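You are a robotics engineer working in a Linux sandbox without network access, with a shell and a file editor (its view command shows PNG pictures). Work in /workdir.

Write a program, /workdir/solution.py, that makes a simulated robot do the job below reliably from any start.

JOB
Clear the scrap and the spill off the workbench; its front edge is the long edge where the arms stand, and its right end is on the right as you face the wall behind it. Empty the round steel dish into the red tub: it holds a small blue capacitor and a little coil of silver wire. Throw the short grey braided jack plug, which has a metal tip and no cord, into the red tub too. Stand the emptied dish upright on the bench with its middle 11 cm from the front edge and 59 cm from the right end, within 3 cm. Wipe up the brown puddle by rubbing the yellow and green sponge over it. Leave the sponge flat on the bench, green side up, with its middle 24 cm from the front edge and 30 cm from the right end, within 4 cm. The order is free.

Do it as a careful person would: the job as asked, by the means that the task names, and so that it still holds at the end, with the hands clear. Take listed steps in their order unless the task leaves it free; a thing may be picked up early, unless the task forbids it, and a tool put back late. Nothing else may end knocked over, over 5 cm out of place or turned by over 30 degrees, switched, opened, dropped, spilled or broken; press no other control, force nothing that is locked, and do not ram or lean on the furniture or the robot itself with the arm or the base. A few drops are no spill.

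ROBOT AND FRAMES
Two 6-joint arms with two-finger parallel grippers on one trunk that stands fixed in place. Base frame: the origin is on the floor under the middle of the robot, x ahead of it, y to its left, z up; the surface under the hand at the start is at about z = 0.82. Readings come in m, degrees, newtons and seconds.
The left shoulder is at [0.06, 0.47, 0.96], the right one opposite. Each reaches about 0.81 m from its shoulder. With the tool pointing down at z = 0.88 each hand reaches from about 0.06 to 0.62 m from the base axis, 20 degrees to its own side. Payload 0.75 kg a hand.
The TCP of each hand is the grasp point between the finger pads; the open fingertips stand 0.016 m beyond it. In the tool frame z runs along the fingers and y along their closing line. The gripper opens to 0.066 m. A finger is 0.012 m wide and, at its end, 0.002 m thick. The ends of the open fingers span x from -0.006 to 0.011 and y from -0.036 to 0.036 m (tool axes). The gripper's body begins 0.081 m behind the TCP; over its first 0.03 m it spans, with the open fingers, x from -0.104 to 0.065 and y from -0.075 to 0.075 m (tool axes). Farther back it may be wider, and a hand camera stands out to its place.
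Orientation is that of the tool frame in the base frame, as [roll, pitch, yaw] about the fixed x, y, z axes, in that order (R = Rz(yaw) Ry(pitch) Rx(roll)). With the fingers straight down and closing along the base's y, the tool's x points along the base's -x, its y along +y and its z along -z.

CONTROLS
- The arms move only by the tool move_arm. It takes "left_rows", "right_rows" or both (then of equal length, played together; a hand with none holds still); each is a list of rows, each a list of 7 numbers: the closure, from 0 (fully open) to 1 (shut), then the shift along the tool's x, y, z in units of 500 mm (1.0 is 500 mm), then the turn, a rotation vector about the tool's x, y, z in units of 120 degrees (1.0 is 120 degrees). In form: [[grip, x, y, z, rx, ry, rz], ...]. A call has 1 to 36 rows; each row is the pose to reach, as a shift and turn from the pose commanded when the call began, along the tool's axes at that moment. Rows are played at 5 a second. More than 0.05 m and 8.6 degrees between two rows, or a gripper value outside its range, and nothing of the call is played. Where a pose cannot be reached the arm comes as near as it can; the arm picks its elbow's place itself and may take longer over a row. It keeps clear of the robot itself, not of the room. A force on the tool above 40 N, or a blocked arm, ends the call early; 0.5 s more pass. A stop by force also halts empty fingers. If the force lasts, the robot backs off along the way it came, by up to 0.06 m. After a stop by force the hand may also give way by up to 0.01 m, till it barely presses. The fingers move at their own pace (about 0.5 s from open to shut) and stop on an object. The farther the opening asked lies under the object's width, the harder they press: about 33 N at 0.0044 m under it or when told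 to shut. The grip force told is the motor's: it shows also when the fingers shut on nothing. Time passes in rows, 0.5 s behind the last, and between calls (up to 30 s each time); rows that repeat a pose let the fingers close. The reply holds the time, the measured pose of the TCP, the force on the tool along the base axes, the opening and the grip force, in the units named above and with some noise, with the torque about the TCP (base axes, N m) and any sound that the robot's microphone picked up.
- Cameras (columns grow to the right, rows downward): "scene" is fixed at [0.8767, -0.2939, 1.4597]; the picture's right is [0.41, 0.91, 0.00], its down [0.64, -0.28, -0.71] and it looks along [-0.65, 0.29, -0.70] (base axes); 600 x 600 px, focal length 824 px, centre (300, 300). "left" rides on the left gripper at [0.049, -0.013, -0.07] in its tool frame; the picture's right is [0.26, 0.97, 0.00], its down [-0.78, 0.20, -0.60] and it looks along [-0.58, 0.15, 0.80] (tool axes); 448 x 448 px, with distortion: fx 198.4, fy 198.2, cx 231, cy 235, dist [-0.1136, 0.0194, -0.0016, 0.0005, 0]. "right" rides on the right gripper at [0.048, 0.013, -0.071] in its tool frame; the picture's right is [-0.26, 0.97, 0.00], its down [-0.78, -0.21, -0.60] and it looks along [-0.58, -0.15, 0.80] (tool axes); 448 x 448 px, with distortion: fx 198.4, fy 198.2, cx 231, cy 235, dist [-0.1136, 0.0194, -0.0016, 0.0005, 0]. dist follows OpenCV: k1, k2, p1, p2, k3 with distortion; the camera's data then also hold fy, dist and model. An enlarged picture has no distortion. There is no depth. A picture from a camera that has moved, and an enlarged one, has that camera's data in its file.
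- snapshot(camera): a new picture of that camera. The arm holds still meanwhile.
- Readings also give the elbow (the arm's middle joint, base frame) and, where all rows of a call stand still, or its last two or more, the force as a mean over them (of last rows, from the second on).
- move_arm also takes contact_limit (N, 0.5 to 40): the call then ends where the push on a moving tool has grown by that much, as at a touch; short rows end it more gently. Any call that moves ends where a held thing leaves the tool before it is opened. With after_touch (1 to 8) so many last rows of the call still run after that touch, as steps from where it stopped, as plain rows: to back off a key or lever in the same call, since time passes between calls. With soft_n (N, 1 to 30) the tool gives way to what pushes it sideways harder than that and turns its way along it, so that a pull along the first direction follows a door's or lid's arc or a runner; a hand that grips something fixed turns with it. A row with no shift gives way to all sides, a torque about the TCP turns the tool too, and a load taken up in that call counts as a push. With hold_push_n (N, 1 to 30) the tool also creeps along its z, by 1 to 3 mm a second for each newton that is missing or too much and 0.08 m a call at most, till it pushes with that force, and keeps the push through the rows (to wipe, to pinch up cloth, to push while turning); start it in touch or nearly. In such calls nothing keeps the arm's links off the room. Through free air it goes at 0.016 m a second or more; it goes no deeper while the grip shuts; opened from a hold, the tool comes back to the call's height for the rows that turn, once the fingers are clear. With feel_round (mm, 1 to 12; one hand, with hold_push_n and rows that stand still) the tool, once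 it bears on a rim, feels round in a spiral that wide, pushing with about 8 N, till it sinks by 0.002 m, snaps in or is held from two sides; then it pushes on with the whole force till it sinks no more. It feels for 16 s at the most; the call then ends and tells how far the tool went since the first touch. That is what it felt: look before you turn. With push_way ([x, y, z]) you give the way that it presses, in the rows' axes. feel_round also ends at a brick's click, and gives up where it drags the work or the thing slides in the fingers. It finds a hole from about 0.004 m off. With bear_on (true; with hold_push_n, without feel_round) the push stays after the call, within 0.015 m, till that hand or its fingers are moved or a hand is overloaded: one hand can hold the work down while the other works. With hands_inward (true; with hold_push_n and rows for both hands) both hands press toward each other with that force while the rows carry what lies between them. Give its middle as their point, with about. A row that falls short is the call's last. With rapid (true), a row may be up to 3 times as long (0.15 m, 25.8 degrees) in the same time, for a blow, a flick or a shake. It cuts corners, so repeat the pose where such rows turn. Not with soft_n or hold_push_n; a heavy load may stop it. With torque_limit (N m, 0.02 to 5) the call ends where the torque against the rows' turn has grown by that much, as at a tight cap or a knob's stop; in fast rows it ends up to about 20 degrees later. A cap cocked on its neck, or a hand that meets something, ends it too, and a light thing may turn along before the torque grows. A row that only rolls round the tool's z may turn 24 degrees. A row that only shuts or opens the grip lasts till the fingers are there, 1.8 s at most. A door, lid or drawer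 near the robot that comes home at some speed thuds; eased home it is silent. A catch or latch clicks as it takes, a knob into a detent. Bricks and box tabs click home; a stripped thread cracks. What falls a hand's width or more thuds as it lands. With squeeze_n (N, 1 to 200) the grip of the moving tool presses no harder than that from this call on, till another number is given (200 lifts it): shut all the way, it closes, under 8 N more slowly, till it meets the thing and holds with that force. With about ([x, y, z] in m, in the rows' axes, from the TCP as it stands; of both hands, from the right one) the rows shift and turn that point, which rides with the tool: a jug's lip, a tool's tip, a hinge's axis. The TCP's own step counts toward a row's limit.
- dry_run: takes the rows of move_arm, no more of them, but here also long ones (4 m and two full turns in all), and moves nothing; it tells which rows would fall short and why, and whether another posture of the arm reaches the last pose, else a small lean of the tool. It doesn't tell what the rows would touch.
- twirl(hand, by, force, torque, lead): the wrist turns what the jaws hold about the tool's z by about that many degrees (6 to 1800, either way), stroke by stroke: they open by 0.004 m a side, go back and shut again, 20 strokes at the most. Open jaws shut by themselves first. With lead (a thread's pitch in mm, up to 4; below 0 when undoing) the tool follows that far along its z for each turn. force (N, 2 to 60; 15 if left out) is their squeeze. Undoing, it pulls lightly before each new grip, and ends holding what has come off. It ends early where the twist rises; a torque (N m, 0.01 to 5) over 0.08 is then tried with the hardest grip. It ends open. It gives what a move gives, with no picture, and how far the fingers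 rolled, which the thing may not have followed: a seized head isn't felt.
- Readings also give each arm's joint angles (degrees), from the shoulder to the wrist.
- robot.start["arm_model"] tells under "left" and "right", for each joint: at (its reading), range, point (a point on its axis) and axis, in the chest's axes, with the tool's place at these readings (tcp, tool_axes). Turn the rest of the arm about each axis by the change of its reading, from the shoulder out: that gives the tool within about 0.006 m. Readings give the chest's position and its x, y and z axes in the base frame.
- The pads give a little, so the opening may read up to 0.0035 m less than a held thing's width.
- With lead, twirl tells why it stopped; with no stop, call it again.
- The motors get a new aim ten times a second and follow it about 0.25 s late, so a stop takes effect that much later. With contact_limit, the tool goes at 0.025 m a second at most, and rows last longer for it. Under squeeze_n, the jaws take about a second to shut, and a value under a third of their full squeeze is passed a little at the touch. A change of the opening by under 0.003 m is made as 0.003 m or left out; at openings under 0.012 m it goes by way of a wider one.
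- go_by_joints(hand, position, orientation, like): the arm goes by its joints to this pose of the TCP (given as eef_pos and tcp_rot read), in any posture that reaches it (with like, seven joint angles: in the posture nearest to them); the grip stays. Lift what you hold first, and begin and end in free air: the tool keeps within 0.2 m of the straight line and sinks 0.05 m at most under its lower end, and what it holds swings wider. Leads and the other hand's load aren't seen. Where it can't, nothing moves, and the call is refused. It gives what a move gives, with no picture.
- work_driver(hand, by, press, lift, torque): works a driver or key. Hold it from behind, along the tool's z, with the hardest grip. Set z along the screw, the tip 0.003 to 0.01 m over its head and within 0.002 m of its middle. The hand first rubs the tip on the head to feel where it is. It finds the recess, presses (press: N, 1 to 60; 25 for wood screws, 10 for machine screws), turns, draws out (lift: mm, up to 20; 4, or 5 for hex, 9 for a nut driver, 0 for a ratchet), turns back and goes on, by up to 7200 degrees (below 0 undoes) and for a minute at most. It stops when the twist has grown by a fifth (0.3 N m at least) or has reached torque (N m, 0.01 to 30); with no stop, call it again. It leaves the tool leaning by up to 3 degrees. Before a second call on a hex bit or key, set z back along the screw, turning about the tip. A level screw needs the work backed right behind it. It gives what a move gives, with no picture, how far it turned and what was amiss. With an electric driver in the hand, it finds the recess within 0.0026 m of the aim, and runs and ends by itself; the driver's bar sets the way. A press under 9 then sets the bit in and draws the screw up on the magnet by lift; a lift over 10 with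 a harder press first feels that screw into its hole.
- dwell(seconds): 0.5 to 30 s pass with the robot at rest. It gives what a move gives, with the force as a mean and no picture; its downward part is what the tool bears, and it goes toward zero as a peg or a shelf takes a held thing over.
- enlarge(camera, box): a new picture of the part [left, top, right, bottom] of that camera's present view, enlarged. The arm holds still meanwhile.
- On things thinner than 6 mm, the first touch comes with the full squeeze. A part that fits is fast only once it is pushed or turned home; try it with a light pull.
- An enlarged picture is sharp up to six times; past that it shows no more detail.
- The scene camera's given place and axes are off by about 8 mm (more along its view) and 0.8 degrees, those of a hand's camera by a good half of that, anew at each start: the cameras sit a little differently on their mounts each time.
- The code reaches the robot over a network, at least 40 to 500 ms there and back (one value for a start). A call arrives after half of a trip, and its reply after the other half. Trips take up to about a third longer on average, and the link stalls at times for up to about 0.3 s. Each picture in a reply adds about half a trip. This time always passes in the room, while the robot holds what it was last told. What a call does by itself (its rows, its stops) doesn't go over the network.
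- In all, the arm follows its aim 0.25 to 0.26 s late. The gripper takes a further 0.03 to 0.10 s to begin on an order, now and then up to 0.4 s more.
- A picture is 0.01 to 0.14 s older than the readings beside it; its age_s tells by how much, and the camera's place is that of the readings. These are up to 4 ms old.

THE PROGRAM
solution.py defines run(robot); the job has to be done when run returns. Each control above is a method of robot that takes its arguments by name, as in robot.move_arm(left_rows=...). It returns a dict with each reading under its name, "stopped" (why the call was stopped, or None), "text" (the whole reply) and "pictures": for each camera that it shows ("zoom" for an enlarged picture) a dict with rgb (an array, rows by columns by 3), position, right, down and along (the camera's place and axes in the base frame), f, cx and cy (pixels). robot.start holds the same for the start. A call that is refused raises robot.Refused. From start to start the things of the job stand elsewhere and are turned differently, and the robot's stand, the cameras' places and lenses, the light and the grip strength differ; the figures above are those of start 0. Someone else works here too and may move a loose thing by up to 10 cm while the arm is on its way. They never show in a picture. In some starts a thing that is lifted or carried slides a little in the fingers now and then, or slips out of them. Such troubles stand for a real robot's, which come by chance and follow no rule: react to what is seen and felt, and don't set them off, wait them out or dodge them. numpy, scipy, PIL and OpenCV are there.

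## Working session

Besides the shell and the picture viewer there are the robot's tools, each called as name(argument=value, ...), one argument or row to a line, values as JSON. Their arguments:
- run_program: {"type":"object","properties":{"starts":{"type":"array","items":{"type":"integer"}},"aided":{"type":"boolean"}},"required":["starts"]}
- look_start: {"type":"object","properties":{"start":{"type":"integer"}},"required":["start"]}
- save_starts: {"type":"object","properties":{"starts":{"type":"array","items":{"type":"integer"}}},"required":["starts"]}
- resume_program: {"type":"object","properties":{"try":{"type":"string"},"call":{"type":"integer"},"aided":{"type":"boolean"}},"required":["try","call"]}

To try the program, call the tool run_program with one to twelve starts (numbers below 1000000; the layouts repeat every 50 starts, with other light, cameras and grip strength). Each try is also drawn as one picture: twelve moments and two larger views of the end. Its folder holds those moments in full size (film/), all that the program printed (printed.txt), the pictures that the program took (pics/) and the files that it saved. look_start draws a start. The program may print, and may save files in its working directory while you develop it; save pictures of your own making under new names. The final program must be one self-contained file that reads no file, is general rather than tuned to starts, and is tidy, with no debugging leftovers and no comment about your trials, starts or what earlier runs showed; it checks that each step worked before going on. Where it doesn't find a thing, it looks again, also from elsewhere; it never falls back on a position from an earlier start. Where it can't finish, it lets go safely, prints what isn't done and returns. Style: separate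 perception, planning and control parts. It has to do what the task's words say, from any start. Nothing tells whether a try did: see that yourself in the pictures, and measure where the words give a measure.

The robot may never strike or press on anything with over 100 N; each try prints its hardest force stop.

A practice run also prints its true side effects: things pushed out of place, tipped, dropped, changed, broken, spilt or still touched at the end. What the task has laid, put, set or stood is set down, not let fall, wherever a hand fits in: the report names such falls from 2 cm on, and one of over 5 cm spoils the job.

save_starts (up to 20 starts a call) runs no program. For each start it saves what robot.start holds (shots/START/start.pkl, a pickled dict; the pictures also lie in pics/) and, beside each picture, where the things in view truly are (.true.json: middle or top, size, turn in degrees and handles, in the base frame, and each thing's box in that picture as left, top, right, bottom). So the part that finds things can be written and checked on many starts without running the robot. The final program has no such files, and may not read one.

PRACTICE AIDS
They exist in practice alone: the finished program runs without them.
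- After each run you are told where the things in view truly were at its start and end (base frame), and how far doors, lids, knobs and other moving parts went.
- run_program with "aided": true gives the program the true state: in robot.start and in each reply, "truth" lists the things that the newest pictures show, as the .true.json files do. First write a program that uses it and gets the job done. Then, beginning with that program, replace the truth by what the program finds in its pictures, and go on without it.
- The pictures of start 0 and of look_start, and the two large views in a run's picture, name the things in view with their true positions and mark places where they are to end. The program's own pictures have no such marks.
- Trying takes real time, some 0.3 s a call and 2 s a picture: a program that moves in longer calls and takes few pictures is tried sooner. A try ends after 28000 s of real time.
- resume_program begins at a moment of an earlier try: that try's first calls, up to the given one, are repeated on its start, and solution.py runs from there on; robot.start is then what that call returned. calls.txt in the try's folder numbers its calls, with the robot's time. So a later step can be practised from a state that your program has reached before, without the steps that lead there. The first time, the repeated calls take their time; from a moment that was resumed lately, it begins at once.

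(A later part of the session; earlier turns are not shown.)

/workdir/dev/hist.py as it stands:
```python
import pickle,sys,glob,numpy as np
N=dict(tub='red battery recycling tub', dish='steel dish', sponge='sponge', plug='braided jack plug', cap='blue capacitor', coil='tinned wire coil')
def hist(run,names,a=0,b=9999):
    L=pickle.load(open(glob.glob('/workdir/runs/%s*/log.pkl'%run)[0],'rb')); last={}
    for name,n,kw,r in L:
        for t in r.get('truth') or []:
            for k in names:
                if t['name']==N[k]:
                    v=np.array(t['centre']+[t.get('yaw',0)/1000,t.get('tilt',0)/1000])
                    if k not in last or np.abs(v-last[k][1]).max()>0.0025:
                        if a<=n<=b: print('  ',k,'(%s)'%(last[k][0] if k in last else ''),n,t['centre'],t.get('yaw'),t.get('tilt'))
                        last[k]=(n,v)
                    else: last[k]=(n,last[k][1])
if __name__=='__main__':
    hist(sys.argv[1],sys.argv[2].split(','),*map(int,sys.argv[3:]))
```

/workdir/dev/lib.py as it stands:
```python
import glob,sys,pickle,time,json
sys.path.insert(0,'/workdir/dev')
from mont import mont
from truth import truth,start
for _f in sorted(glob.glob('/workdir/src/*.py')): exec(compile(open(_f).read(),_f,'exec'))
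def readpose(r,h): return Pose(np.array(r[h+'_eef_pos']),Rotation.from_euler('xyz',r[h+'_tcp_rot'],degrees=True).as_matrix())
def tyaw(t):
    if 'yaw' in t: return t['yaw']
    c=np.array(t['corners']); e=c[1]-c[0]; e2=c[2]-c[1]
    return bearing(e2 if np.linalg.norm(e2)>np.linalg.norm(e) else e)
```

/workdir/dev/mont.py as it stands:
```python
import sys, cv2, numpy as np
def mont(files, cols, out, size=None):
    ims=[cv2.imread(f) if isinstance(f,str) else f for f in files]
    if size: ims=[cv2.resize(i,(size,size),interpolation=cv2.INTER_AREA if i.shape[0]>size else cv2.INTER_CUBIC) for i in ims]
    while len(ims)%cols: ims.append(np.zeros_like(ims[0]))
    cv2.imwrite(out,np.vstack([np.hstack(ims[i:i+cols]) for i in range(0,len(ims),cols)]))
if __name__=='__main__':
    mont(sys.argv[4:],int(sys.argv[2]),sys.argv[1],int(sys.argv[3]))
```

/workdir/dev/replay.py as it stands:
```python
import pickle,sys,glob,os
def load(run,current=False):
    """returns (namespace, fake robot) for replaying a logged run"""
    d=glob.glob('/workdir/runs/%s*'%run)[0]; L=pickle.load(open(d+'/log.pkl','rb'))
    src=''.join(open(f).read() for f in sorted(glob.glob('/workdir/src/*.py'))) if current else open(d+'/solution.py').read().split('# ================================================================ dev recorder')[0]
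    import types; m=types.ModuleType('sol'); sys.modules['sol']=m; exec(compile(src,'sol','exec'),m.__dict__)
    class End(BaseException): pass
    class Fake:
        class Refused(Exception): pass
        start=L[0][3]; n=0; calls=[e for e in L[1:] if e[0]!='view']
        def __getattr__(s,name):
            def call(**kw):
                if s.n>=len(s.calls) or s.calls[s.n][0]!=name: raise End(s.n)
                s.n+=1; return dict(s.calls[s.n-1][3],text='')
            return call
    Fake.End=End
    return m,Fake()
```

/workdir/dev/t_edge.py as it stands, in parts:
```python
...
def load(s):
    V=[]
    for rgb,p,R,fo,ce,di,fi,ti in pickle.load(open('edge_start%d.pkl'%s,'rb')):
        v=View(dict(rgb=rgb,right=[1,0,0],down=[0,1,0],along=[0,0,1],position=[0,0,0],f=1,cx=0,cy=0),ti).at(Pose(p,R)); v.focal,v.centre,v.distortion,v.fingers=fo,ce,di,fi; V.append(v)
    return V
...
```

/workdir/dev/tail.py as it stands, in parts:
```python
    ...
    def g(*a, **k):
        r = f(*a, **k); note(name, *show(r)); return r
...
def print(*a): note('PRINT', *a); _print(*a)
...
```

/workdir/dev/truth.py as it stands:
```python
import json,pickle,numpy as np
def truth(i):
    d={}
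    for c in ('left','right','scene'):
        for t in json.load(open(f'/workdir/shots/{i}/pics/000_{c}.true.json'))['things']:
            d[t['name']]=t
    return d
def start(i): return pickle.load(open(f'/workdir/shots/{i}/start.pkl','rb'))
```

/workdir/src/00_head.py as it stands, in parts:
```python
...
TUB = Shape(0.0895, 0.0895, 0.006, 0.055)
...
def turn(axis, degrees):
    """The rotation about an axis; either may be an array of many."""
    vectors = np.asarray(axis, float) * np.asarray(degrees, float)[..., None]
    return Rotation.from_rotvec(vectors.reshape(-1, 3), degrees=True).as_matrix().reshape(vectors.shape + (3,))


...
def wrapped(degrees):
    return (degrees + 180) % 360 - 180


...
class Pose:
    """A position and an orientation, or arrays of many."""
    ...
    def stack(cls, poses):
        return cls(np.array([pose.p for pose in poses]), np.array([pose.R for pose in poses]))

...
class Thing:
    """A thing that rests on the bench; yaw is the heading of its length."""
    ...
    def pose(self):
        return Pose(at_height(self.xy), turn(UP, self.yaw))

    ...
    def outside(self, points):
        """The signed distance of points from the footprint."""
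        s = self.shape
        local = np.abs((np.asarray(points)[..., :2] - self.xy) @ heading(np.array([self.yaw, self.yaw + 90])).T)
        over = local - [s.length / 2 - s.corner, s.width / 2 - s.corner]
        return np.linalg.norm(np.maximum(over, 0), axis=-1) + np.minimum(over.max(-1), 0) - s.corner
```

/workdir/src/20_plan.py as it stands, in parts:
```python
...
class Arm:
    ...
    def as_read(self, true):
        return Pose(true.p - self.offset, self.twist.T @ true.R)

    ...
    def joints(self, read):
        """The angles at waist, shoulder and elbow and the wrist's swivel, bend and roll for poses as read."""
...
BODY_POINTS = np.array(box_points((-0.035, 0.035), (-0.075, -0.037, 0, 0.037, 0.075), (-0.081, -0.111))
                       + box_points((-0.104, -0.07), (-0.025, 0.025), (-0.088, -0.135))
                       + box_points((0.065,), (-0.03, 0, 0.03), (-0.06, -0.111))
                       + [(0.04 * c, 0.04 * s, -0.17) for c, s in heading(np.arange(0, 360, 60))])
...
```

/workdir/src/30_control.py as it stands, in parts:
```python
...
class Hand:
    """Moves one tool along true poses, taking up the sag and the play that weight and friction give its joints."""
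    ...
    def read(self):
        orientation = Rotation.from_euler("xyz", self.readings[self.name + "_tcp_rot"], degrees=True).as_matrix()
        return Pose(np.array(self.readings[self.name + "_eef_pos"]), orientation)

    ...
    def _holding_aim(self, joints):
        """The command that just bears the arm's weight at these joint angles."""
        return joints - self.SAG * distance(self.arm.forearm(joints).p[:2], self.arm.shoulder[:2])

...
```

run_program(
  starts=[2,5,6,8,9,14],
  aided=true,
)

```text
start 2: the program ran to its end; ended at 309 s after 124 calls; force stops 0; side effects: none; picture: runs/013_start2/film.png
truly, at the start (base frame, m): blue capacitor middle [0.497, -0.024, 0.83], turned -90.0 degrees; red battery recycling tub middle [0.468, 0.204, 0.847], turned -37.0 degrees; tinned wire coil middle [0.465, -0.03, 0.827], turned -90.0 degrees; braided jack plug middle [0.327, 0.277, 0.824], turned -163.0 degrees; steel dish middle [0.48, -0.03, 0.834], turned -90.0 degrees; workbench front strip top [0.365, 0.45, 0.82], turned -90.0 degrees; sponge middle [0.299, -0.122, 0.836]; green filter board middle [0.6, 0.02, 0.826], turned -82.0 degrees; battery pack middle [0.606, 0.342, 0.829], turned -89.0 degrees; back cover middle [0.61, 0.334, 0.824], turned -89.0 degrees; bench cleaner bottle middle [0.55, -0.37, 0.932], turned -90.0 degrees; bench cleaner bottle trigger middle [0.55, -0.339, 1.0], turned to -0.0 degrees (shut 0.0, open 20.0); small hex driver middle [0.693, 0.178, 0.826], turned -154.0 degrees; precision screwdriver middle [0.685, 0.234, 0.825], turned -131.0 degrees
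truly, at the end (base frame, m): blue capacitor middle [0.451, 0.205, 0.828], turned 124.0 degrees; red battery recycling tub middle [0.468, 0.198, 0.847], turned -36.0 degrees; tinned wire coil middle [0.443, 0.186, 0.83], turned 161.0 degrees; braided jack plug middle [0.474, 0.204, 0.826], turned 127.0 degrees; steel dish middle [0.35, 0.148, 0.834], turned -60.0 degrees; workbench front strip top [0.365, 0.45, 0.82], turned -90.0 degrees; sponge middle [0.48, -0.132, 0.836]; bench cleaner bottle trigger middle [0.55, -0.339, 1.0], turned to -0.0 degrees (shut 0.0, open 20.0); microfibre cloth middle [0.368, -0.282, 0.823], its own corners [[0.275, -0.185, 0.823], [0.269, -0.37, 0.823], [0.455, -0.377, 0.823], [0.461, -0.191, 0.823]], 100% lying open; bench cleaner bottle middle [0.55, -0.37, 0.932], turned -90.0 degrees; white battery wire middle [0.582, 0.416, 0.842]; black battery wire middle [0.584, 0.416, 0.843]; open radio middle [0.61, 0.506, 0.845], turned -90.0 degrees; battery pack middle [0.606, 0.342, 0.829], turned -89.0 degrees; back cover middle [0.61, 0.334, 0.824], turned -89.0 degrees
truly, parts that move: bench cleaner bottle trigger turns from 0 (shut) to 20 (open) degrees: -0 at the start, -0 to -0 on the way, -0 at the end
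Done.

start 5: the program ran to its end; ended at 305 s after 125 calls; force stops 0; side effects: none; picture: runs/013_start5/film.png
truly, at the start (base frame, m): blue capacitor middle [0.447, -0.024, 0.83], turned -90.0 degrees; red battery recycling tub middle [0.42, 0.13, 0.847], turned -90.0 degrees; tinned wire coil middle [0.415, -0.03, 0.827], turned -90.0 degrees; braided jack plug middle [0.31, 0.132, 0.824], turned 7.0 degrees; steel dish middle [0.43, -0.03, 0.834], turned -90.0 degrees; workbench front strip top [0.315, 0.45, 0.82], turned -90.0 degrees; sponge middle [0.278, -0.11, 0.836]; microfibre cloth middle [0.318, -0.282, 0.823], its own corners [[0.225, -0.185, 0.823], [0.219, -0.37, 0.823], [0.405, -0.377, 0.823], [0.411, -0.191, 0.823]], 100% lying open; bench cleaner bottle middle [0.5, -0.37, 0.932], turned -90.0 degrees; green filter board middle [0.55, 0.02, 0.826], turned -82.0 degrees; flux brush middle [0.531, -0.27, 0.828], turned -10.0 degrees; flux pen's cap middle [0.592, -0.131, 0.826], turned 0.0 degrees; flux pen middle [0.592, -0.084, 0.826], turned 0.0 degrees; soldering iron middle [0.686, -0.15, 0.9], turned 0.0 degrees; battery pack middle [0.556, 0.342, 0.829], turned -89.0 degrees; small hex driver middle [0.643, 0.178, 0.826], turned -154.0 degrees
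truly, at the end (base frame, m): blue capacitor middle [0.444, 0.122, 0.828], turned -85.0 degrees; red battery recycling tub middle [0.42, 0.131, 0.847], turned -90.0 degrees; tinned wire coil middle [0.451, 0.159, 0.825], turned 106.0 degrees; braided jack plug middle [0.418, 0.128, 0.826], turned -53.0 degrees; steel dish middle [0.301, 0.15, 0.834], turned -19.0 degrees; workbench front strip top [0.315, 0.45, 0.82], turned -90.0 degrees; sponge middle [0.425, -0.133, 0.836]; bench cleaner bottle trigger middle [0.5, -0.339, 1.0], turned to -0.0 degrees (shut 0.0, open 20.0); bench cleaner bottle middle [0.5, -0.37, 0.932], turned -90.0 degrees; microfibre cloth middle [0.318, -0.282, 0.823], its own corners [[0.225, -0.185, 0.823], [0.219, -0.37, 0.823], [0.405, -0.377, 0.823], [0.411, -0.191, 0.823]], 100% lying open; white battery wire middle [0.532, 0.416, 0.842]; black battery wire middle [0.534, 0.416, 0.843]; open radio middle [0.56, 0.506, 0.845], turned -90.0 degrees; battery pack middle [0.556, 0.342, 0.829], turned -89.0 degrees; back cover middle [0.56, 0.334, 0.824], turned -89.0 degrees; flux brush middle [0.531, -0.27, 0.828], turned -10.0 degrees
truly, parts that move: bench cleaner bottle trigger turns from 0 (shut) to 20 (open) degrees: -0 at the start, -0 to -0 on the way, -0 at the end
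Done.

start 6: the program ran to its end; ended at 342 s after 127 calls; force stops 0; side effects: none; picture: runs/013_start6/film.png
truly, at the start (base frame, m): blue capacitor middle [0.547, -0.024, 0.83], turned -90.0 degrees; red battery recycling tub middle [0.535, 0.132, 0.847], turned -5.0 degrees; tinned wire coil middle [0.515, -0.03, 0.827], turned -90.0 degrees; braided jack plug middle [0.44, 0.114, 0.824], turned 42.0 degrees; steel dish middle [0.53, -0.03, 0.834], turned -90.0 degrees; workbench front strip top [0.415, 0.45, 0.82], turned -90.0 degrees; sponge middle [0.365, -0.094, 0.836]; microfibre cloth middle [0.418, -0.282, 0.823], its own corners [[0.325, -0.184, 0.823], [0.319, -0.37, 0.823], [0.505, -0.377, 0.823], [0.511, -0.191, 0.823]], 100% lying open; bench cleaner bottle trigger middle [0.6, -0.339, 1.0], turned to -0.0 degrees (shut 0.0, open 20.0)
truly, at the end (base frame, m): blue capacitor middle [0.513, 0.147, 0.828], turned 103.0 degrees; red battery recycling tub middle [0.535, 0.133, 0.847], turned -5.0 degrees; tinned wire coil middle [0.528, 0.141, 0.825], turned -96.0 degrees; braided jack plug middle [0.537, 0.127, 0.826], turned 175.0 degrees; steel dish middle [0.401, 0.147, 0.834], turned -56.0 degrees; workbench front strip top [0.415, 0.45, 0.82], turned -90.0 degrees; sponge middle [0.519, -0.153, 0.836]; microfibre cloth middle [0.418, -0.282, 0.823], its own corners [[0.325, -0.185, 0.823], [0.319, -0.37, 0.823], [0.505, -0.377, 0.823], [0.509, -0.191, 0.823]], 100% lying open; bench cleaner bottle trigger middle [0.6, -0.339, 1.0], turned to -0.0 degrees (shut 0.0, open 20.0); bench cleaner bottle middle [0.6, -0.37, 0.932], turned -90.0 degrees; white battery wire middle [0.632, 0.416, 0.842]; black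 battery wire middle [0.634, 0.416, 0.843]
truly, parts that move: bench cleaner bottle trigger turns from 0 (shut) to 20 (open) degrees: -0 at the start, -0 to -0 on the way, -0 at the end; soldering station switch turns from -12 (shut) to 12 (open) degrees: -12 at the start, -12 to -12 on the way, -12 at the end
Done.

start 8: the program ran to its end; ended at 301 s after 129 calls; force stops 0; side effects: none; picture: runs/013_start8/film.png
truly, at the start (base frame, m): blue capacitor middle [0.497, -0.074, 0.83], turned -90.0 degrees; red battery recycling tub middle [0.457, 0.082, 0.847], turned -103.0 degrees; tinned wire coil middle [0.465, -0.08, 0.827], turned -90.0 degrees; braided jack plug middle [0.34, 0.151, 0.824], turned 134.0 degrees; steel dish middle [0.48, -0.08, 0.834], turned -90.0 degrees; workbench front strip top [0.365, 0.4, 0.82], turned -90.0 degrees; sponge middle [0.4, -0.183, 0.836]; microfibre cloth middle [0.368, -0.332, 0.823], its own corners [[0.275, -0.235, 0.823], [0.269, -0.42, 0.823], [0.455, -0.427, 0.823], [0.461, -0.241, 0.823]], 100% lying open; bench cleaner bottle trigger middle [0.55, -0.389, 1.0], turned to -0.0 degrees (shut 0.0, open 20.0); bench cleaner bottle middle [0.55, -0.42, 0.932], turned -90.0 degrees; green filter board middle [0.6, -0.03, 0.826], turned -82.0 degrees; flux brush middle [0.581, -0.32, 0.828], turned -10.0 degrees; flux pen's cap middle [0.642, -0.181, 0.826], turned 0.0 degrees; flux pen middle [0.642, -0.134, 0.826], turned 0.0 degrees; soldering iron middle [0.736, -0.2, 0.9], turned 0.0 degrees
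truly, at the end (base frame, m): blue capacitor middle [0.496, 0.108, 0.837], turned -156.0 degrees; red battery recycling tub middle [0.457, 0.082, 0.847], turned -103.0 degrees; tinned wire coil middle [0.471, 0.097, 0.829], turned -48.0 degrees; braided jack plug middle [0.464, 0.068, 0.826], turned -121.0 degrees; steel dish middle [0.352, 0.096, 0.834], turned -59.0 degrees; workbench front strip top [0.365, 0.4, 0.82], turned -90.0 degrees; sponge middle [0.481, -0.198, 0.836]; bench cleaner bottle trigger middle [0.55, -0.389, 1.0], turned to -0.0 degrees (shut 0.0, open 20.0); microfibre cloth middle [0.368, -0.332, 0.823], its own corners [[0.275, -0.235, 0.823], [0.269, -0.42, 0.823], [0.455, -0.427, 0.823], [0.461, -0.241, 0.823]], 100% lying open; bench cleaner bottle middle [0.55, -0.42, 0.932], turned -90.0 degrees; white battery wire middle [0.582, 0.366, 0.842]; black battery wire middle [0.584, 0.366, 0.843]; open radio middle [0.61, 0.456, 0.845], turned -90.0 degrees; battery pack middle [0.606, 0.292, 0.829], turned -89.0 degrees; flux brush middle [0.581, -0.32, 0.828], turned -10.0 degrees
truly, parts that move: bench cleaner bottle trigger turns from 0 (shut) to 20 (open) degrees: -0 at the start, -0 to -0 on the way, -0 at the end
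Done.

start 9: the program ran to its end; ended at 347 s after 127 calls; force stops 0; side effects: none; picture: runs/013_start9/film.png
truly, at the start (base frame, m): blue capacitor middle [0.547, -0.124, 0.83], turned -90.0 degrees; red battery recycling tub middle [0.517, -0.008, 0.847], turned 173.0 degrees; tinned wire coil middle [0.515, -0.13, 0.827], turned -90.0 degrees; braided jack plug middle [0.505, 0.166, 0.824], turned -127.0 degrees; steel dish middle [0.53, -0.13, 0.834], turned -90.0 degrees; workbench front strip top [0.415, 0.35, 0.82], turned -90.0 degrees; sponge middle [0.373, -0.227, 0.836]; microfibre cloth middle [0.418, -0.382, 0.823], its own corners [[0.325, -0.284, 0.823], [0.319, -0.47, 0.823], [0.505, -0.477, 0.823], [0.511, -0.291, 0.823]], 100% lying open; bench cleaner bottle trigger middle [0.6, -0.439, 1.0], turned to -0.0 degrees (shut 0.0, open 20.0); bench cleaner bottle middle [0.6, -0.47, 0.932], turned -90.0 degrees; flux brush middle [0.631, -0.37, 0.828], turned -10.0 degrees; green filter board middle [0.65, -0.08, 0.826], turned -82.0 degrees; flux pen's cap middle [0.692, -0.231, 0.826], turned 0.0 degrees; flux pen middle [0.692, -0.183, 0.826], turned 0.0 degrees
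truly, at the end (base frame, m): blue capacitor middle [0.486, -0.028, 0.828], turned -68.0 degrees; red battery recycling tub middle [0.517, -0.008, 0.847], turned 173.0 degrees; tinned wire coil middle [0.537, -0.041, 0.825], turned -73.0 degrees; braided jack plug middle [0.531, -0.019, 0.826], turned -41.0 degrees; steel dish middle [0.396, 0.055, 0.834], turned -99.0 degrees; sponge middle [0.531, -0.249, 0.836]; microfibre cloth middle [0.418, -0.382, 0.823], its own corners [[0.325, -0.284, 0.823], [0.319, -0.47, 0.823], [0.505, -0.477, 0.823], [0.511, -0.291, 0.823]], 100% lying open; bench cleaner bottle trigger middle [0.6, -0.439, 1.0], turned to -0.0 degrees (shut 0.0, open 20.0); bench cleaner bottle middle [0.6, -0.47, 0.932], turned -90.0 degrees
truly, parts that move: bench cleaner bottle trigger turns from 0 (shut) to 20 (open) degrees: -0 at the start, -0 to -0 on the way, -0 at the end
Done.

start 14: the program ran to its end; ended at 378 s after 148 calls; force stops 0; side effects: none; picture: runs/013_start14/film.png
truly, at the start (base frame, m): blue capacitor middle [0.547, -0.124, 0.83], turned -90.0 degrees; red battery recycling tub middle [0.462, 0.154, 0.847], turned -175.0 degrees; tinned wire coil middle [0.515, -0.13, 0.827], turned -90.0 degrees; braided jack plug middle [0.351, 0.16, 0.824], turned -103.0 degrees; steel dish middle [0.53, -0.13, 0.834], turned -90.0 degrees; sponge middle [0.383, -0.22, 0.836]; microfibre cloth middle [0.418, -0.382, 0.823], its own corners [[0.325, -0.284, 0.823], [0.319, -0.47, 0.823], [0.505, -0.477, 0.823], [0.511, -0.291, 0.823]], 100% lying open; bench cleaner bottle trigger middle [0.6, -0.439, 1.0], turned to -0.0 degrees (shut 0.0, open 20.0)
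truly, at the end (base frame, m): blue capacitor middle [0.46, 0.145, 0.829], turned -145.0 degrees; red battery recycling tub middle [0.462, 0.154, 0.847], turned -175.0 degrees; tinned wire coil middle [0.478, 0.184, 0.825], turned 117.0 degrees; braided jack plug middle [0.464, 0.157, 0.826], turned -32.0 degrees; steel dish middle [0.4, 0.049, 0.834], turned -70.0 degrees; workbench front strip top [0.415, 0.35, 0.82], turned -90.0 degrees; sponge middle [0.529, -0.248, 0.836]; microfibre cloth middle [0.418, -0.382, 0.823], its own corners [[0.325, -0.284, 0.823], [0.319, -0.47, 0.823], [0.505, -0.477, 0.823], [0.511, -0.291, 0.823]], 100% lying open; bench cleaner bottle trigger middle [0.6, -0.439, 1.0], turned to -0.0 degrees (shut 0.0, open 20.0); bench cleaner bottle middle [0.6, -0.47, 0.932], turned -90.0 degrees
truly, parts that move: bench cleaner bottle trigger turns from 0 (shut) to 20 (open) degrees: -0 at the start, -0 to -0 on the way, -0 at the end
Done.
```

```bash
cd /workdir; cat > dev/summ.py <<'E'
import re,sys,glob,numpy as np
for d in sorted(glob.glob('/workdir/runs/%s*'%sys.argv[1])):
    T=open(d+'/notes.txt').read()
    e=np.array([[float(x) for x in m.split()] for m in re.findall(r'moved.*? err \[(.*?)\]',T)])
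    print(d.split('/')[-1],'err rms',np.sqrt((e**2).mean(0)).round(1),'z',e[:,2].min(),e[:,2].max(),'steps',' '.join(re.findall(r'#### STEP (\w+)',T)[1:]),'| ties',min(map(int,re.findall(r'look \w+ (\d+)',T))),'| stains',re.findall(r'find_stains (\d+)',T))
    for l in T.split('\n'):
        if re.search('NONE|STOP|NOT LOC|SOUND|Traceback',l) or ('PRINT' in l and 'Done.' not in l): print('     ',l[:150])
E
python dev/summ.py 013; grep -h held runs/013_start2/notes.txt | cut -c1-150; python dev/hist.py 013_start2 tub
```

```text
013_start14 err rms [1.7 1.4 1.6] z -5.5 3.5 steps throw_plug empty_dish empty_dish wipe | ties 51 | stains ['6434', '6889', '7076', '0']
       19  18.9 find plug NONE true [[0.351, 0.16, 0.824], -103, 0]
       90 207.8 find tub NONE true [[0.462, 0.154, 0.847], -175, 0]
       95 225.7 SOUND [heard: thud]
013_start2 err rms [1.7 1.5 2.5] z -8.6 5.8 steps throw_plug empty_dish wipe | ties 55 | stains ['6327', '6666', '0']
       65 149.4 find tub NONE true [[0.468, 0.204, 0.847], -37, 0]
      102 242.1 STOP stopped in row 5 (right hand): the held thing left the tool; the commanded pose is now the measured one
013_start5 err rms [1.6 1.6 2.3] z -9.1 3.8 steps throw_plug empty_dish wipe | ties 58 | stains ['6850', '6837', '0']
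       68 151.2 find tub NONE true [[0.42, 0.13, 0.847], -90, 0]
013_start6 err rms [1.7 1.5 3.3] z -9.3 8.5 steps throw_plug empty_dish wipe | ties 40 | stains ['6846', '6849', '0']
      109 290.3 STOP stopped in row 5 (right hand): the held thing left the tool; the commanded pose is now the measured one
013_start8 err rms [2.  2.2 2.2] z -7.2 5.9 steps throw_plug empty_dish wipe | ties 43 | stains ['6837', '6872', '0']
       68 145.7 find tub NONE true [[0.457, 0.082, 0.847], -103, 0]
      108 238.5 STOP stopped in row 2 (right hand): the held thing left the tool; the commanded pose is now the measured one
013_start9 err rms [1.  1.2 2.7] z -7.0 6.2 steps throw_plug empty_dish wipe | ties 50 | stains ['6652', '6658', '0']
       60 154.5   look right NOT LOCATED Pose([ 0.4962 -0.1156  0.8473] yaw 67.3 tilt 31.9) [ 4.1 -3.4 -0.6] [ 2.5  4.5 -5.6]
      102 269.3 STOP stopped in row 2 (right hand): the held thing left the tool; the commanded pose is now the measured one
      103 270.6 STOP stopped in row 2 (right hand): the held thing left the tool; the commanded pose is now the measured one
 62 139.1 held [ 0.4818 -0.0366  0.8385] 6.719 true [[0.479, -0.033, 0.841], -93, 8]
 67 149.4 held [0.4387 0.1646 0.9212] 1.298 true [[0.438, 0.167, 0.922], -61, 2]
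 75 178.9 held [0.4403 0.1565 0.914 ] 2.047 true [[0.44, 0.158, 0.916], -53, 2]
 77 184.6 held [0.3552 0.1445 0.8523] 4.433 true [[0.353, 0.147, 0.853], -62, 2]
102 242.1 STOP stopped in row 5 (right hand): the held thing left the tool; the commanded pose is now the measured one
   tub () 0 [0.468, 0.204, 0.847] -37.0 0
   tub (70) 71 [0.468, 0.199, 0.847] -36.0 0
```

```bash
cd /workdir; sed -n '/STEP empty_dish/,/STEP wipe/p' runs/013_start2/notes.txt | cut -c1-165 | grep -v "route\|find " ; python dev/hist.py 013_start2 tub,dish,cap,coil 60 76
```

```text
 46 110.0 #### STEP empty_dish
 49 110.0 plan_dish_grasp left 0.6527 Pose([-0.0281 -0.0249  0.0269] yaw -45.0 tilt 32.0)
 51 124.3     moved left Pose([ 0.4526 -0.0603  0.8969] yaw -45.0 tilt 32.0) err [ 1.7 -0.4  5.8] [-0.3 -0.3  0.1] F [4.2, -5.3, 5.9] w 0.022
 52 124.3   look left 65 Pose([ 0.4549 -0.0643  0.8979] yaw -44.6 tilt 34.3) [-0.6 -2.2 -8. ] [ 5.8 -2.7 -3.4]
 53 127.8     moved left Pose([ 0.4505 -0.0596  0.8769] yaw -45.0 tilt 32.0) err [-1.  -1.  -2.3] [ 0.2 -0.   0.1] F [4.2, -7.8, 5.5] w 0.022
 54 128.8     moved left Pose([ 0.4505 -0.0596  0.8769] yaw -45.0 tilt 32.0) err [-0.3  0.7 -4. ] [ 0.   0.6 -0.4] F [12.5, -18.1, -2.9] w 0.022
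 55 129.7     moved left Pose([ 0.4505 -0.0596  0.8769] yaw -45.0 tilt 32.0) err [-0.6  0.6 -2.7] [ 0.4 -0.1  0.2] F [-1.5, 3.3, -7.3] w 0.022
 56 129.7   look left 78 Pose([ 0.4489 -0.0588  0.8736] yaw -45.3 tilt 31.7) [-1.6 -2.  -8.6] [ 5.7 -2.5 -3.9]
 57 133.2     moved left Pose([ 0.4508 -0.0599  0.8469] yaw -45.0 tilt 32.0) err [ 1.1 -0.3  5.2] [-0.3 -0.4 -0. ] F [3.3, -4.2, 4.2] w 0.022
 58 134.3     moved left Pose([ 0.4508 -0.0599  0.8469] yaw -45.0 tilt 32.0) err [-0.3 -0.8  0.6] [-0.4  0.1 -0. ] F [4, -6.3, 6.4] w 0.022
 59 134.3   look left 81 Pose([ 0.4497 -0.0615  0.8475] yaw -45.3 tilt 32.2) [-2.3 -2.8 -8.6] [ 5.7 -2.6 -4.1]
 60 137.3 grip left [0] 0.0046 33.1
 61 139.1     moved left Pose([ 0.4498 -0.0607  0.8648] yaw -45.6 tilt 32.2) err [ 0.7  1.5 -7.5] [0.7 0.6 0.1] F [-1.8, 3.5, -8.6] w 0.0028
 62 139.1   look left 68 Pose([ 0.4509 -0.0587  0.8571] yaw -45.3 tilt 31.2) [-1.9 -2.3 -8.8] [ 5.7 -2.5 -4. ]
 62 139.1 held [ 0.4818 -0.0366  0.8385] 6.719 true [[0.479, -0.033, 0.841], -93, 8]
 64 149.4     moved left Pose([0.4186 0.1259 0.9277] yaw -14.4 tilt 32.7) err [-0.1  0.7  0.5] [-0.3 -0.1 -0.1] F [12, -14.9, -1.9] w 0.0028
 65 149.4   look left 59 Pose([0.4251 0.1276 0.9355] yaw -13.9 tilt 32.2) [ 4.7 -1.4 -1.5] [ 6.1 -1.9 -3.5]
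 67 149.4   look left 61 Pose([0.4252 0.1276 0.9354] yaw -13.9 tilt 32.2) [ 4.8 -1.4 -1.6] [ 6.1 -1.9 -3.5]
 67 149.4 held [0.4387 0.1646 0.9212] 1.298 true [[0.438, 0.167, 0.922], -61, 2]
 68 155.5     moved left Pose([0.4332 0.119  0.927 ] yaw -6.0 tilt 31.6) err [ 0.1 -1.8  1.1] [ 0.2 -0.  -0.1] F [-10.8, 14.7, -3.1] w 0.0028
 71 168.3     moved left Pose([0.4985 0.2249 0.966 ] yaw -254.0 tilt 107.3) err [-0.2 -0.1  0.2] [ 0.  -0.2 -0.1] F [-15.3, 2.8, 6.5] w 0.0028
 72 170.1 grip left [0] 0.0028 33
 74 178.9     moved left Pose([0.4332 0.119  0.927 ] yaw -6.0 tilt 31.6) err [-1.  -0.4 -0.1] [-0.2  0.5  0.2] F [-11, 15.6, -3.3] w 0.0028
 75 178.9   look left 61 Pose([0.4322 0.1184 0.929 ] yaw -5.8 tilt 31.0) [ 4.8 -1.6  0.5] [ 6.  -1.8 -3.3]
 75 178.9 held [0.4403 0.1565 0.914 ] 2.047 true [[0.44, 0.158, 0.916], -53, 2]
 76 184.6     moved left Pose([0.3376 0.109  0.8669] yaw -12.3 tilt 33.0) err [-0.2  1.3 -2.1] [ 0.2  0.1 -0.3] F [0.4, -4, 6.1] w 0.0028
 77 184.6   look left 66 Pose([0.34   0.1086 0.8661] yaw -13.3 tilt 34.2) [ 7.4 -3.4  1.7] [ 5.3 -3.2 -4.1]
 77 184.6 held [0.3552 0.1445 0.8523] 4.433 true [[0.353, 0.147, 0.853], -62, 2]
 78 188.2     moved left Pose([0.3378 0.1087 0.8464] yaw -11.5 tilt 30.6) err [ 1.7 -0.4  1.3] [ 0.1 -0.5  0.3] F [-6.4, 13.1, 0.7] w 0.0024
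 79 189.1     moved left Pose([0.3378 0.1087 0.8464] yaw -11.5 tilt 30.6) err [ 1.6 -0.8  0.8] [-0.  -0.2 -0.2] F [4.5, -12.2, 6] w 0.0028
 80 191.1 grip left [0.022] 0.0217 0
 81 194.0     moved left Pose([0.3377 0.1102 0.8948] yaw -11.7 tilt 30.3) err [-1.3  1.1 -0.8] [0.  0.2 0.1] F [-1.4, 2.7, -10.2] w 0.0217
 81 194.0 plan_view 0.5722 left Pose([0.4849 0.2209 0.944 ] yaw -269.7 tilt 30.0)
 83 201.6     moved left Pose([0.4849 0.2209 0.944 ] yaw -269.7 tilt 30.0) err [-0.4  0.7 -0.2] [ 0.4 -0.  -0.1] F [15.8, -8.6, -0.4] w 0.0661
 84 201.6   look left 71 Pose([0.4753 0.2167 0.9343] yaw 88.6 tilt 26.6) [-1.8 -8.3 -7.8] [ 5.4  0.5 -5.6]
 85 205.0     moved left Pose([0.4849 0.2209 0.944 ] yaw -269.7 tilt 30.0) err [ 0.3 -0.1  0.2] [ 0.1 -0.   0.1] F [15.5, -8.6, -0.5] w 0.0661
 86 205.0   look left 70 Pose([0.4857 0.22   0.9442] yaw -269.5 tilt 29.8) [-1.3 -9.1 -7.9] [ 5.7  0.5 -5.3]
 87 205.0 tub_contents {'plug', 'coil', 'capacitor'}
 89 214.9     moved left Pose([0.27 0.42 1.08] yaw 0.0 tilt 0.0) err [-0.1  0.3  0.3] [-0.2  0.   0.1] F [0.1, -1.3, -9.6] w 0.0661
 91 214.9 find_stains 6666
 91 214.9 #### STEP wipe
   cap (59) 60 [0.494, -0.028, 0.83] -92.0 1
   coil (59) 60 [0.463, -0.033, 0.827] -92.0 1
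   dish (59) 60 [0.478, -0.033, 0.835] -91.0 1
   cap (60) 61 [0.495, -0.029, 0.834] -94.0 8
   coil (60) 61 [0.463, -0.032, 0.835] -94.0 8
   dish (60) 61 [0.479, -0.033, 0.84] -93.0 8
   cap (62) 63 [0.471, 0.092, 0.911] -75.0 4
   coil (62) 63 [0.442, 0.078, 0.91] -75.0 4
   dish (62) 63 [0.457, 0.082, 0.917] -74.0 4
   cap (63) 64 [0.45, 0.178, 0.917] -62.0 2
   coil (63) 64 [0.425, 0.159, 0.915] -63.0 2
   dish (63) 64 [0.438, 0.166, 0.922] -61.0 2
   cap (67) 68 [0.451, 0.171, 0.913] -54.0 1
   coil (67) 68 [0.429, 0.148, 0.911] -54.0 1
   dish (67) 68 [0.441, 0.157, 0.918] -53.0 1
   cap (68) 69 [0.438, 0.162, 0.902] -46.0 125
   coil (68) 69 [0.426, 0.159, 0.91] -48.0 55
   dish (68) 69 [0.429, 0.156, 0.925] -48.0 55
   cap (69) 70 [0.451, 0.211, 0.828] 123.0 108
   coil (69) 70 [0.443, 0.192, 0.83] 160.0 90
   dish (69) 70 [0.441, 0.178, 0.935] -26.0 112
   cap (70) 71 [0.451, 0.206, 0.828] 124.0 108
   tub (70) 71 [0.468, 0.199, 0.847] -36.0 0
   coil (70) 71 [0.443, 0.186, 0.83] 161.0 90
   dish (70) 71 [0.45, 0.193, 0.95] -18.0 135
   dish (72) 73 [0.428, 0.156, 0.924] -48.0 54
   dish (73) 74 [0.439, 0.158, 0.916] -53.0 2
   dish (75) 76 [0.353, 0.147, 0.853] -61.0 2
```

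```bash
cd /workdir/dev; cat > t1.py <<'E'
from lib import *
np.set_printoptions(precision=3,suppress=True,linewidth=200)
import re
for run in sorted(glob.glob('/workdir/runs/013*')):
    L=pickle.load(open(run+'/log.pkl','rb')); T=open(run+'/notes.txt').read()
    m=[l for l in T.split('\n') if re.search(r'moved.*tilt (\d+)',l) and float(re.search(r'tilt ([\d.]+)',l)[1])>80][0]; n=int(m.split()[0]); h=m.split()[3]
    prev=[l for l in T.split('\n') if ' look '+h in l and int(l.split()[0])<n][-1]; v=re.findall(r'\[(.*?)\]',prev); off=np.array(v[1].split(),float)/1e3; tw=turn(np.array(v[2].split(),float),1.0)
    r=[e for e in L if e[0]=='move_arm' and e[1]==n][0][3]; P=readpose(r,h); P=Pose(P.p+off,tw@P.R)
    tr={t['name']:t for t in L[0][3]['truth']}['red battery recycling tub']; tub=Thing(TUB,np.array(tr['centre'][:2]),tr['yaw'])
    B=P@BODY_POINTS; g=np.maximum(tub.outside(B),B[:,2]-.875); k=g.argsort()[:3]
    print(run[-7:],n,h,P.p,'x',P.R[:,0],'z',P.R[:,2],'gaps',g[k],BODY_POINTS[k].tolist(),'minz',B[:,2].min().round(3))
E
python t1.py; ls ../runs/013_start2/film; cat ../runs/013_start2/calls.txt | sed -n 68,74p | cut -c1-200
```

```text
start14 96 left [0.491 0.182 0.972] x [-0.818  0.316  0.481] z [-0.122 -0.912  0.391] gaps [0.024 0.035 0.051] [[-0.035, 0.075, -0.081], [-0.035, 0.037, -0.081], [-0.035, 0.075, -0.111]] minz 0.85
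_start2 71 left [0.498 0.225 0.966] x [-0.786  0.263  0.56 ] z [-0.106 -0.949  0.297] gaps [0.028 0.042 0.047] [[-0.035, 0.075, -0.081], [0.035, 0.075, -0.081], [-0.035, 0.037, -0.081]] minz 0.849
_start5 74 left [0.452 0.156 0.969] x [-0.728  0.483  0.486] z [-0.322 -0.868  0.379] gaps [0.026 0.037 0.052] [[-0.035, 0.075, -0.081], [-0.035, 0.037, -0.081], [-0.035, 0.075, -0.111]] minz 0.848
_start6 70 left [0.562 0.164 0.956] x [-0.854  0.08   0.513] z [ 0.061 -0.966  0.253] gaps [0.044 0.047 0.055] [[-0.035, 0.075, -0.081], [0.035, 0.075, -0.081], [-0.035, 0.037, -0.081]] minz 0.848
_start8 74 left [0.493 0.099 0.957] x [-0.774  0.26   0.578] z [-0.168 -0.963  0.209] gaps [0.041 0.047 0.049] [[-0.035, 0.075, -0.081], [0.035, 0.075, -0.081], [-0.035, 0.037, -0.081]] minz 0.849
_start9 71 right [ 0.535 -0.039  0.97 ] x [-0.952 -0.032  0.305] z [0.104 0.902 0.419] gaps [0.023 0.033 0.038] [[-0.035, -0.075, -0.081], [0.035, -0.075, -0.081], [-0.035, -0.037, -0.081]] minz 0.848
00_0s.png
01_22s.png
02_54s.png
03_74s.png
04_101s.png
05_112s.png
06_137s.png
07_161s.png
08_199s.png
09_229s.png
10_274s.png
11_309s.png
68 155.5 s move_arm
69 160.6 s move_arm
70 165.8 s move_arm
71 168.3 s move_arm
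72 170.1 s move_arm
73 175.3 s move_arm
74 178.9 s move_arm
```

View /workdir/runs/013_start2/film.png

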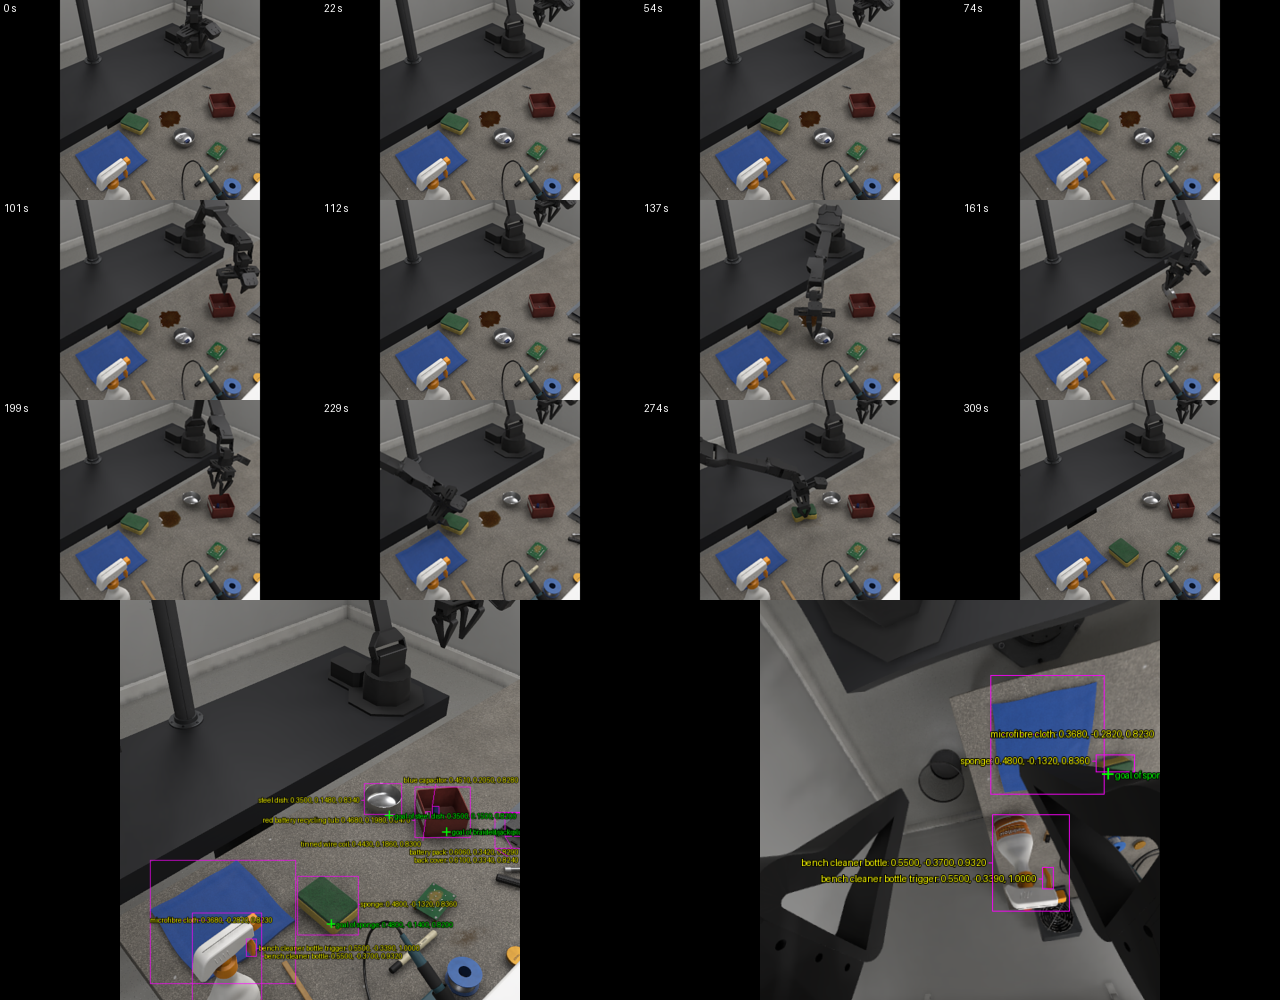

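```bash
cd /workdir/dev; cat > t2.py <<'E'
import sys,pickle,numpy as np
from replay import load
run=sys.argv[1]
m,fake=load(run); out=[]
P=m.Hand._play
def play(self,poses):
    j0=self.arm.joints(self.read); G=self.arm.joints(self.arm.as_read(m.Pose.stack(poses)))
    lead=np.clip(m.wrapped(self.aim-self._holding_aim(j0)),-self.PLAY,self.PLAY); l0=lead; j=j0
    for g in G: j,lead=g,np.clip(lead+6*m.wrapped(g-j),-self.PLAY,self.PLAY)
    P(self,poses)
    out.append(dict(n=fake.n,h=self.name,l0=l0/self.PLAY,l1=lead/self.PLAY,short=m.wrapped(G[-1]-self.arm.joints(self.read)),move=m.wrapped(G[-1]-j0),last=m.wrapped(G[-1]-(G[-2] if len(G)>1 else j0)),q=G[-1],z=self.pose.p[2]))
m.Hand._play=play
try: m.run(fake)
except fake.End as e: print('end',e)
pickle.dump(out,open('play_%s.pkl'%run,'wb'))
E
(python t2.py 013_start2; python t2.py 013_start5; python t2.py 013_start9) & (python t2.py 013_start6; python t2.py 013_start8; python t2.py 013_start14); wait
cat > t3.py <<'E'
import pickle,glob,numpy as np
np.set_printoptions(precision=2,suppress=True,linewidth=200)
for f in sorted(glob.glob('play_013*.pkl')):
    O=pickle.load(open(f,'rb'))
    for h in ('left','right'):
        s=''
        for j in (0,1,2,4):
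            R=[o for o in O if o['h']==h and o['z']>0.85 and abs(o['l1'][j])>=1]
            rev=np.array([o['short'][j]*o['l1'][j] for o in R if o['l0'][j]*o['l1'][j]<-0.5]); same=np.array([o['short'][j]*o['l1'][j] for o in R if o['l0'][j]*o['l1'][j]>0.5])
            s+=' | j%d rev %2d %5.2f~%.2f same %2d %5.2f~%.2f'%(j,len(rev),rev.mean(),rev.std(),len(same),same.mean(),same.std())
        print(f[9:16],h[0],s)
E
python t3.py 2>/dev/null
```

```text
Done.
Done.
Done.
Done.
Done.
Done.
start14 l  | j0 rev  9  0.15~0.17 same 18  0.05~0.21 | j1 rev 10  0.15~0.22 same 23 -0.06~0.17 | j2 rev 18 -0.24~0.35 same 15 -0.21~0.24 | j4 rev 19  0.03~0.28 same 12  0.08~0.28
start14 r  | j0 rev  5  0.07~0.23 same 15  0.08~0.26 | j1 rev  6  0.29~0.37 same 17 -0.01~0.21 | j2 rev  9 -0.26~0.30 same 13 -0.00~0.19 | j4 rev  8  0.13~0.18 same 15  0.02~0.18
start2. l  | j0 rev 12  0.12~0.25 same 20  0.05~0.17 | j1 rev 13  0.11~0.33 same 19 -0.05~0.20 | j2 rev 12 -0.08~0.26 same 18 -0.05~0.25 | j4 rev 14  0.03~0.31 same 16  0.07~0.23
start2. r  | j0 rev  6  0.28~0.34 same  5 -0.02~0.26 | j1 rev  5  0.14~0.61 same  9  0.06~0.25 | j2 rev  3 -0.25~0.12 same 10  0.13~0.21 | j4 rev  2 -0.35~0.01 same 12  0.09~0.29
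start5. l  | j0 rev  8  0.37~0.32 same 21  0.02~0.25 | j1 rev 12  0.17~0.31 same 18 -0.07~0.22 | j2 rev 20 -0.16~0.45 same 13  0.04~0.46 | j4 rev 17 -0.13~0.65 same 17  0.17~0.44
start5. r  | j0 rev  5  0.29~0.14 same 11 -0.00~0.13 | j1 rev  4  0.24~0.24 same 12  0.03~0.44 | j2 rev  5 -0.42~0.22 same 11  0.07~0.45 | j4 rev  5 -0.33~0.19 same 12  0.07~0.32
start6. l  | j0 rev 12  0.02~0.16 same 23  0.04~0.25 | j1 rev 11  0.31~0.35 same 20 -0.09~0.24 | j2 rev 14 -0.15~0.51 same 19 -0.24~0.48 | j4 rev 17  0.10~0.34 same 17  0.01~0.39
start6. r  | j0 rev  4  0.15~0.30 same  8  0.06~0.41 | j1 rev  3  0.29~0.14 same 12  0.01~0.35 | j2 rev  7 -0.06~0.28 same  8 -0.01~0.34 | j4 rev  6  0.13~0.37 same  8  0.06~0.16
start8. l  | j0 rev  7  0.09~0.25 same 20  0.05~0.15 | j1 rev 11  0.05~0.16 same 23 -0.03~0.20 | j2 rev 17 -0.05~0.36 same 15 -0.08~0.26 | j4 rev 17  0.04~0.23 same 18  0.05~0.29
start8. r  | j0 rev  2  0.41~0.33 same 10  0.20~0.49 | j1 rev  5  0.09~0.53 same 10 -0.13~0.17 | j2 rev  3 -0.27~0.39 same 11  0.13~0.29 | j4 rev  5  0.15~0.25 same  9  0.10~0.15
start9. l  | j0 rev  3 -0.03~0.07 same  7  0.11~0.31 | j1 rev  4  0.19~0.32 same  7 -0.09~0.22 | j2 rev  7 -0.50~0.32 same  5 -0.20~0.34 | j4 rev  6 -0.19~0.42 same  6  0.16~0.31
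start9. r  | j0 rev 15  0.15~0.24 same 18  0.08~0.21 | j1 rev 17  0.32~0.78 same 23 -0.02~0.27 | j2 rev 16 -0.00~0.35 same 21  0.36~1.37 | j4 rev 16  0.24~0.31 same 23  0.26~0.66
```

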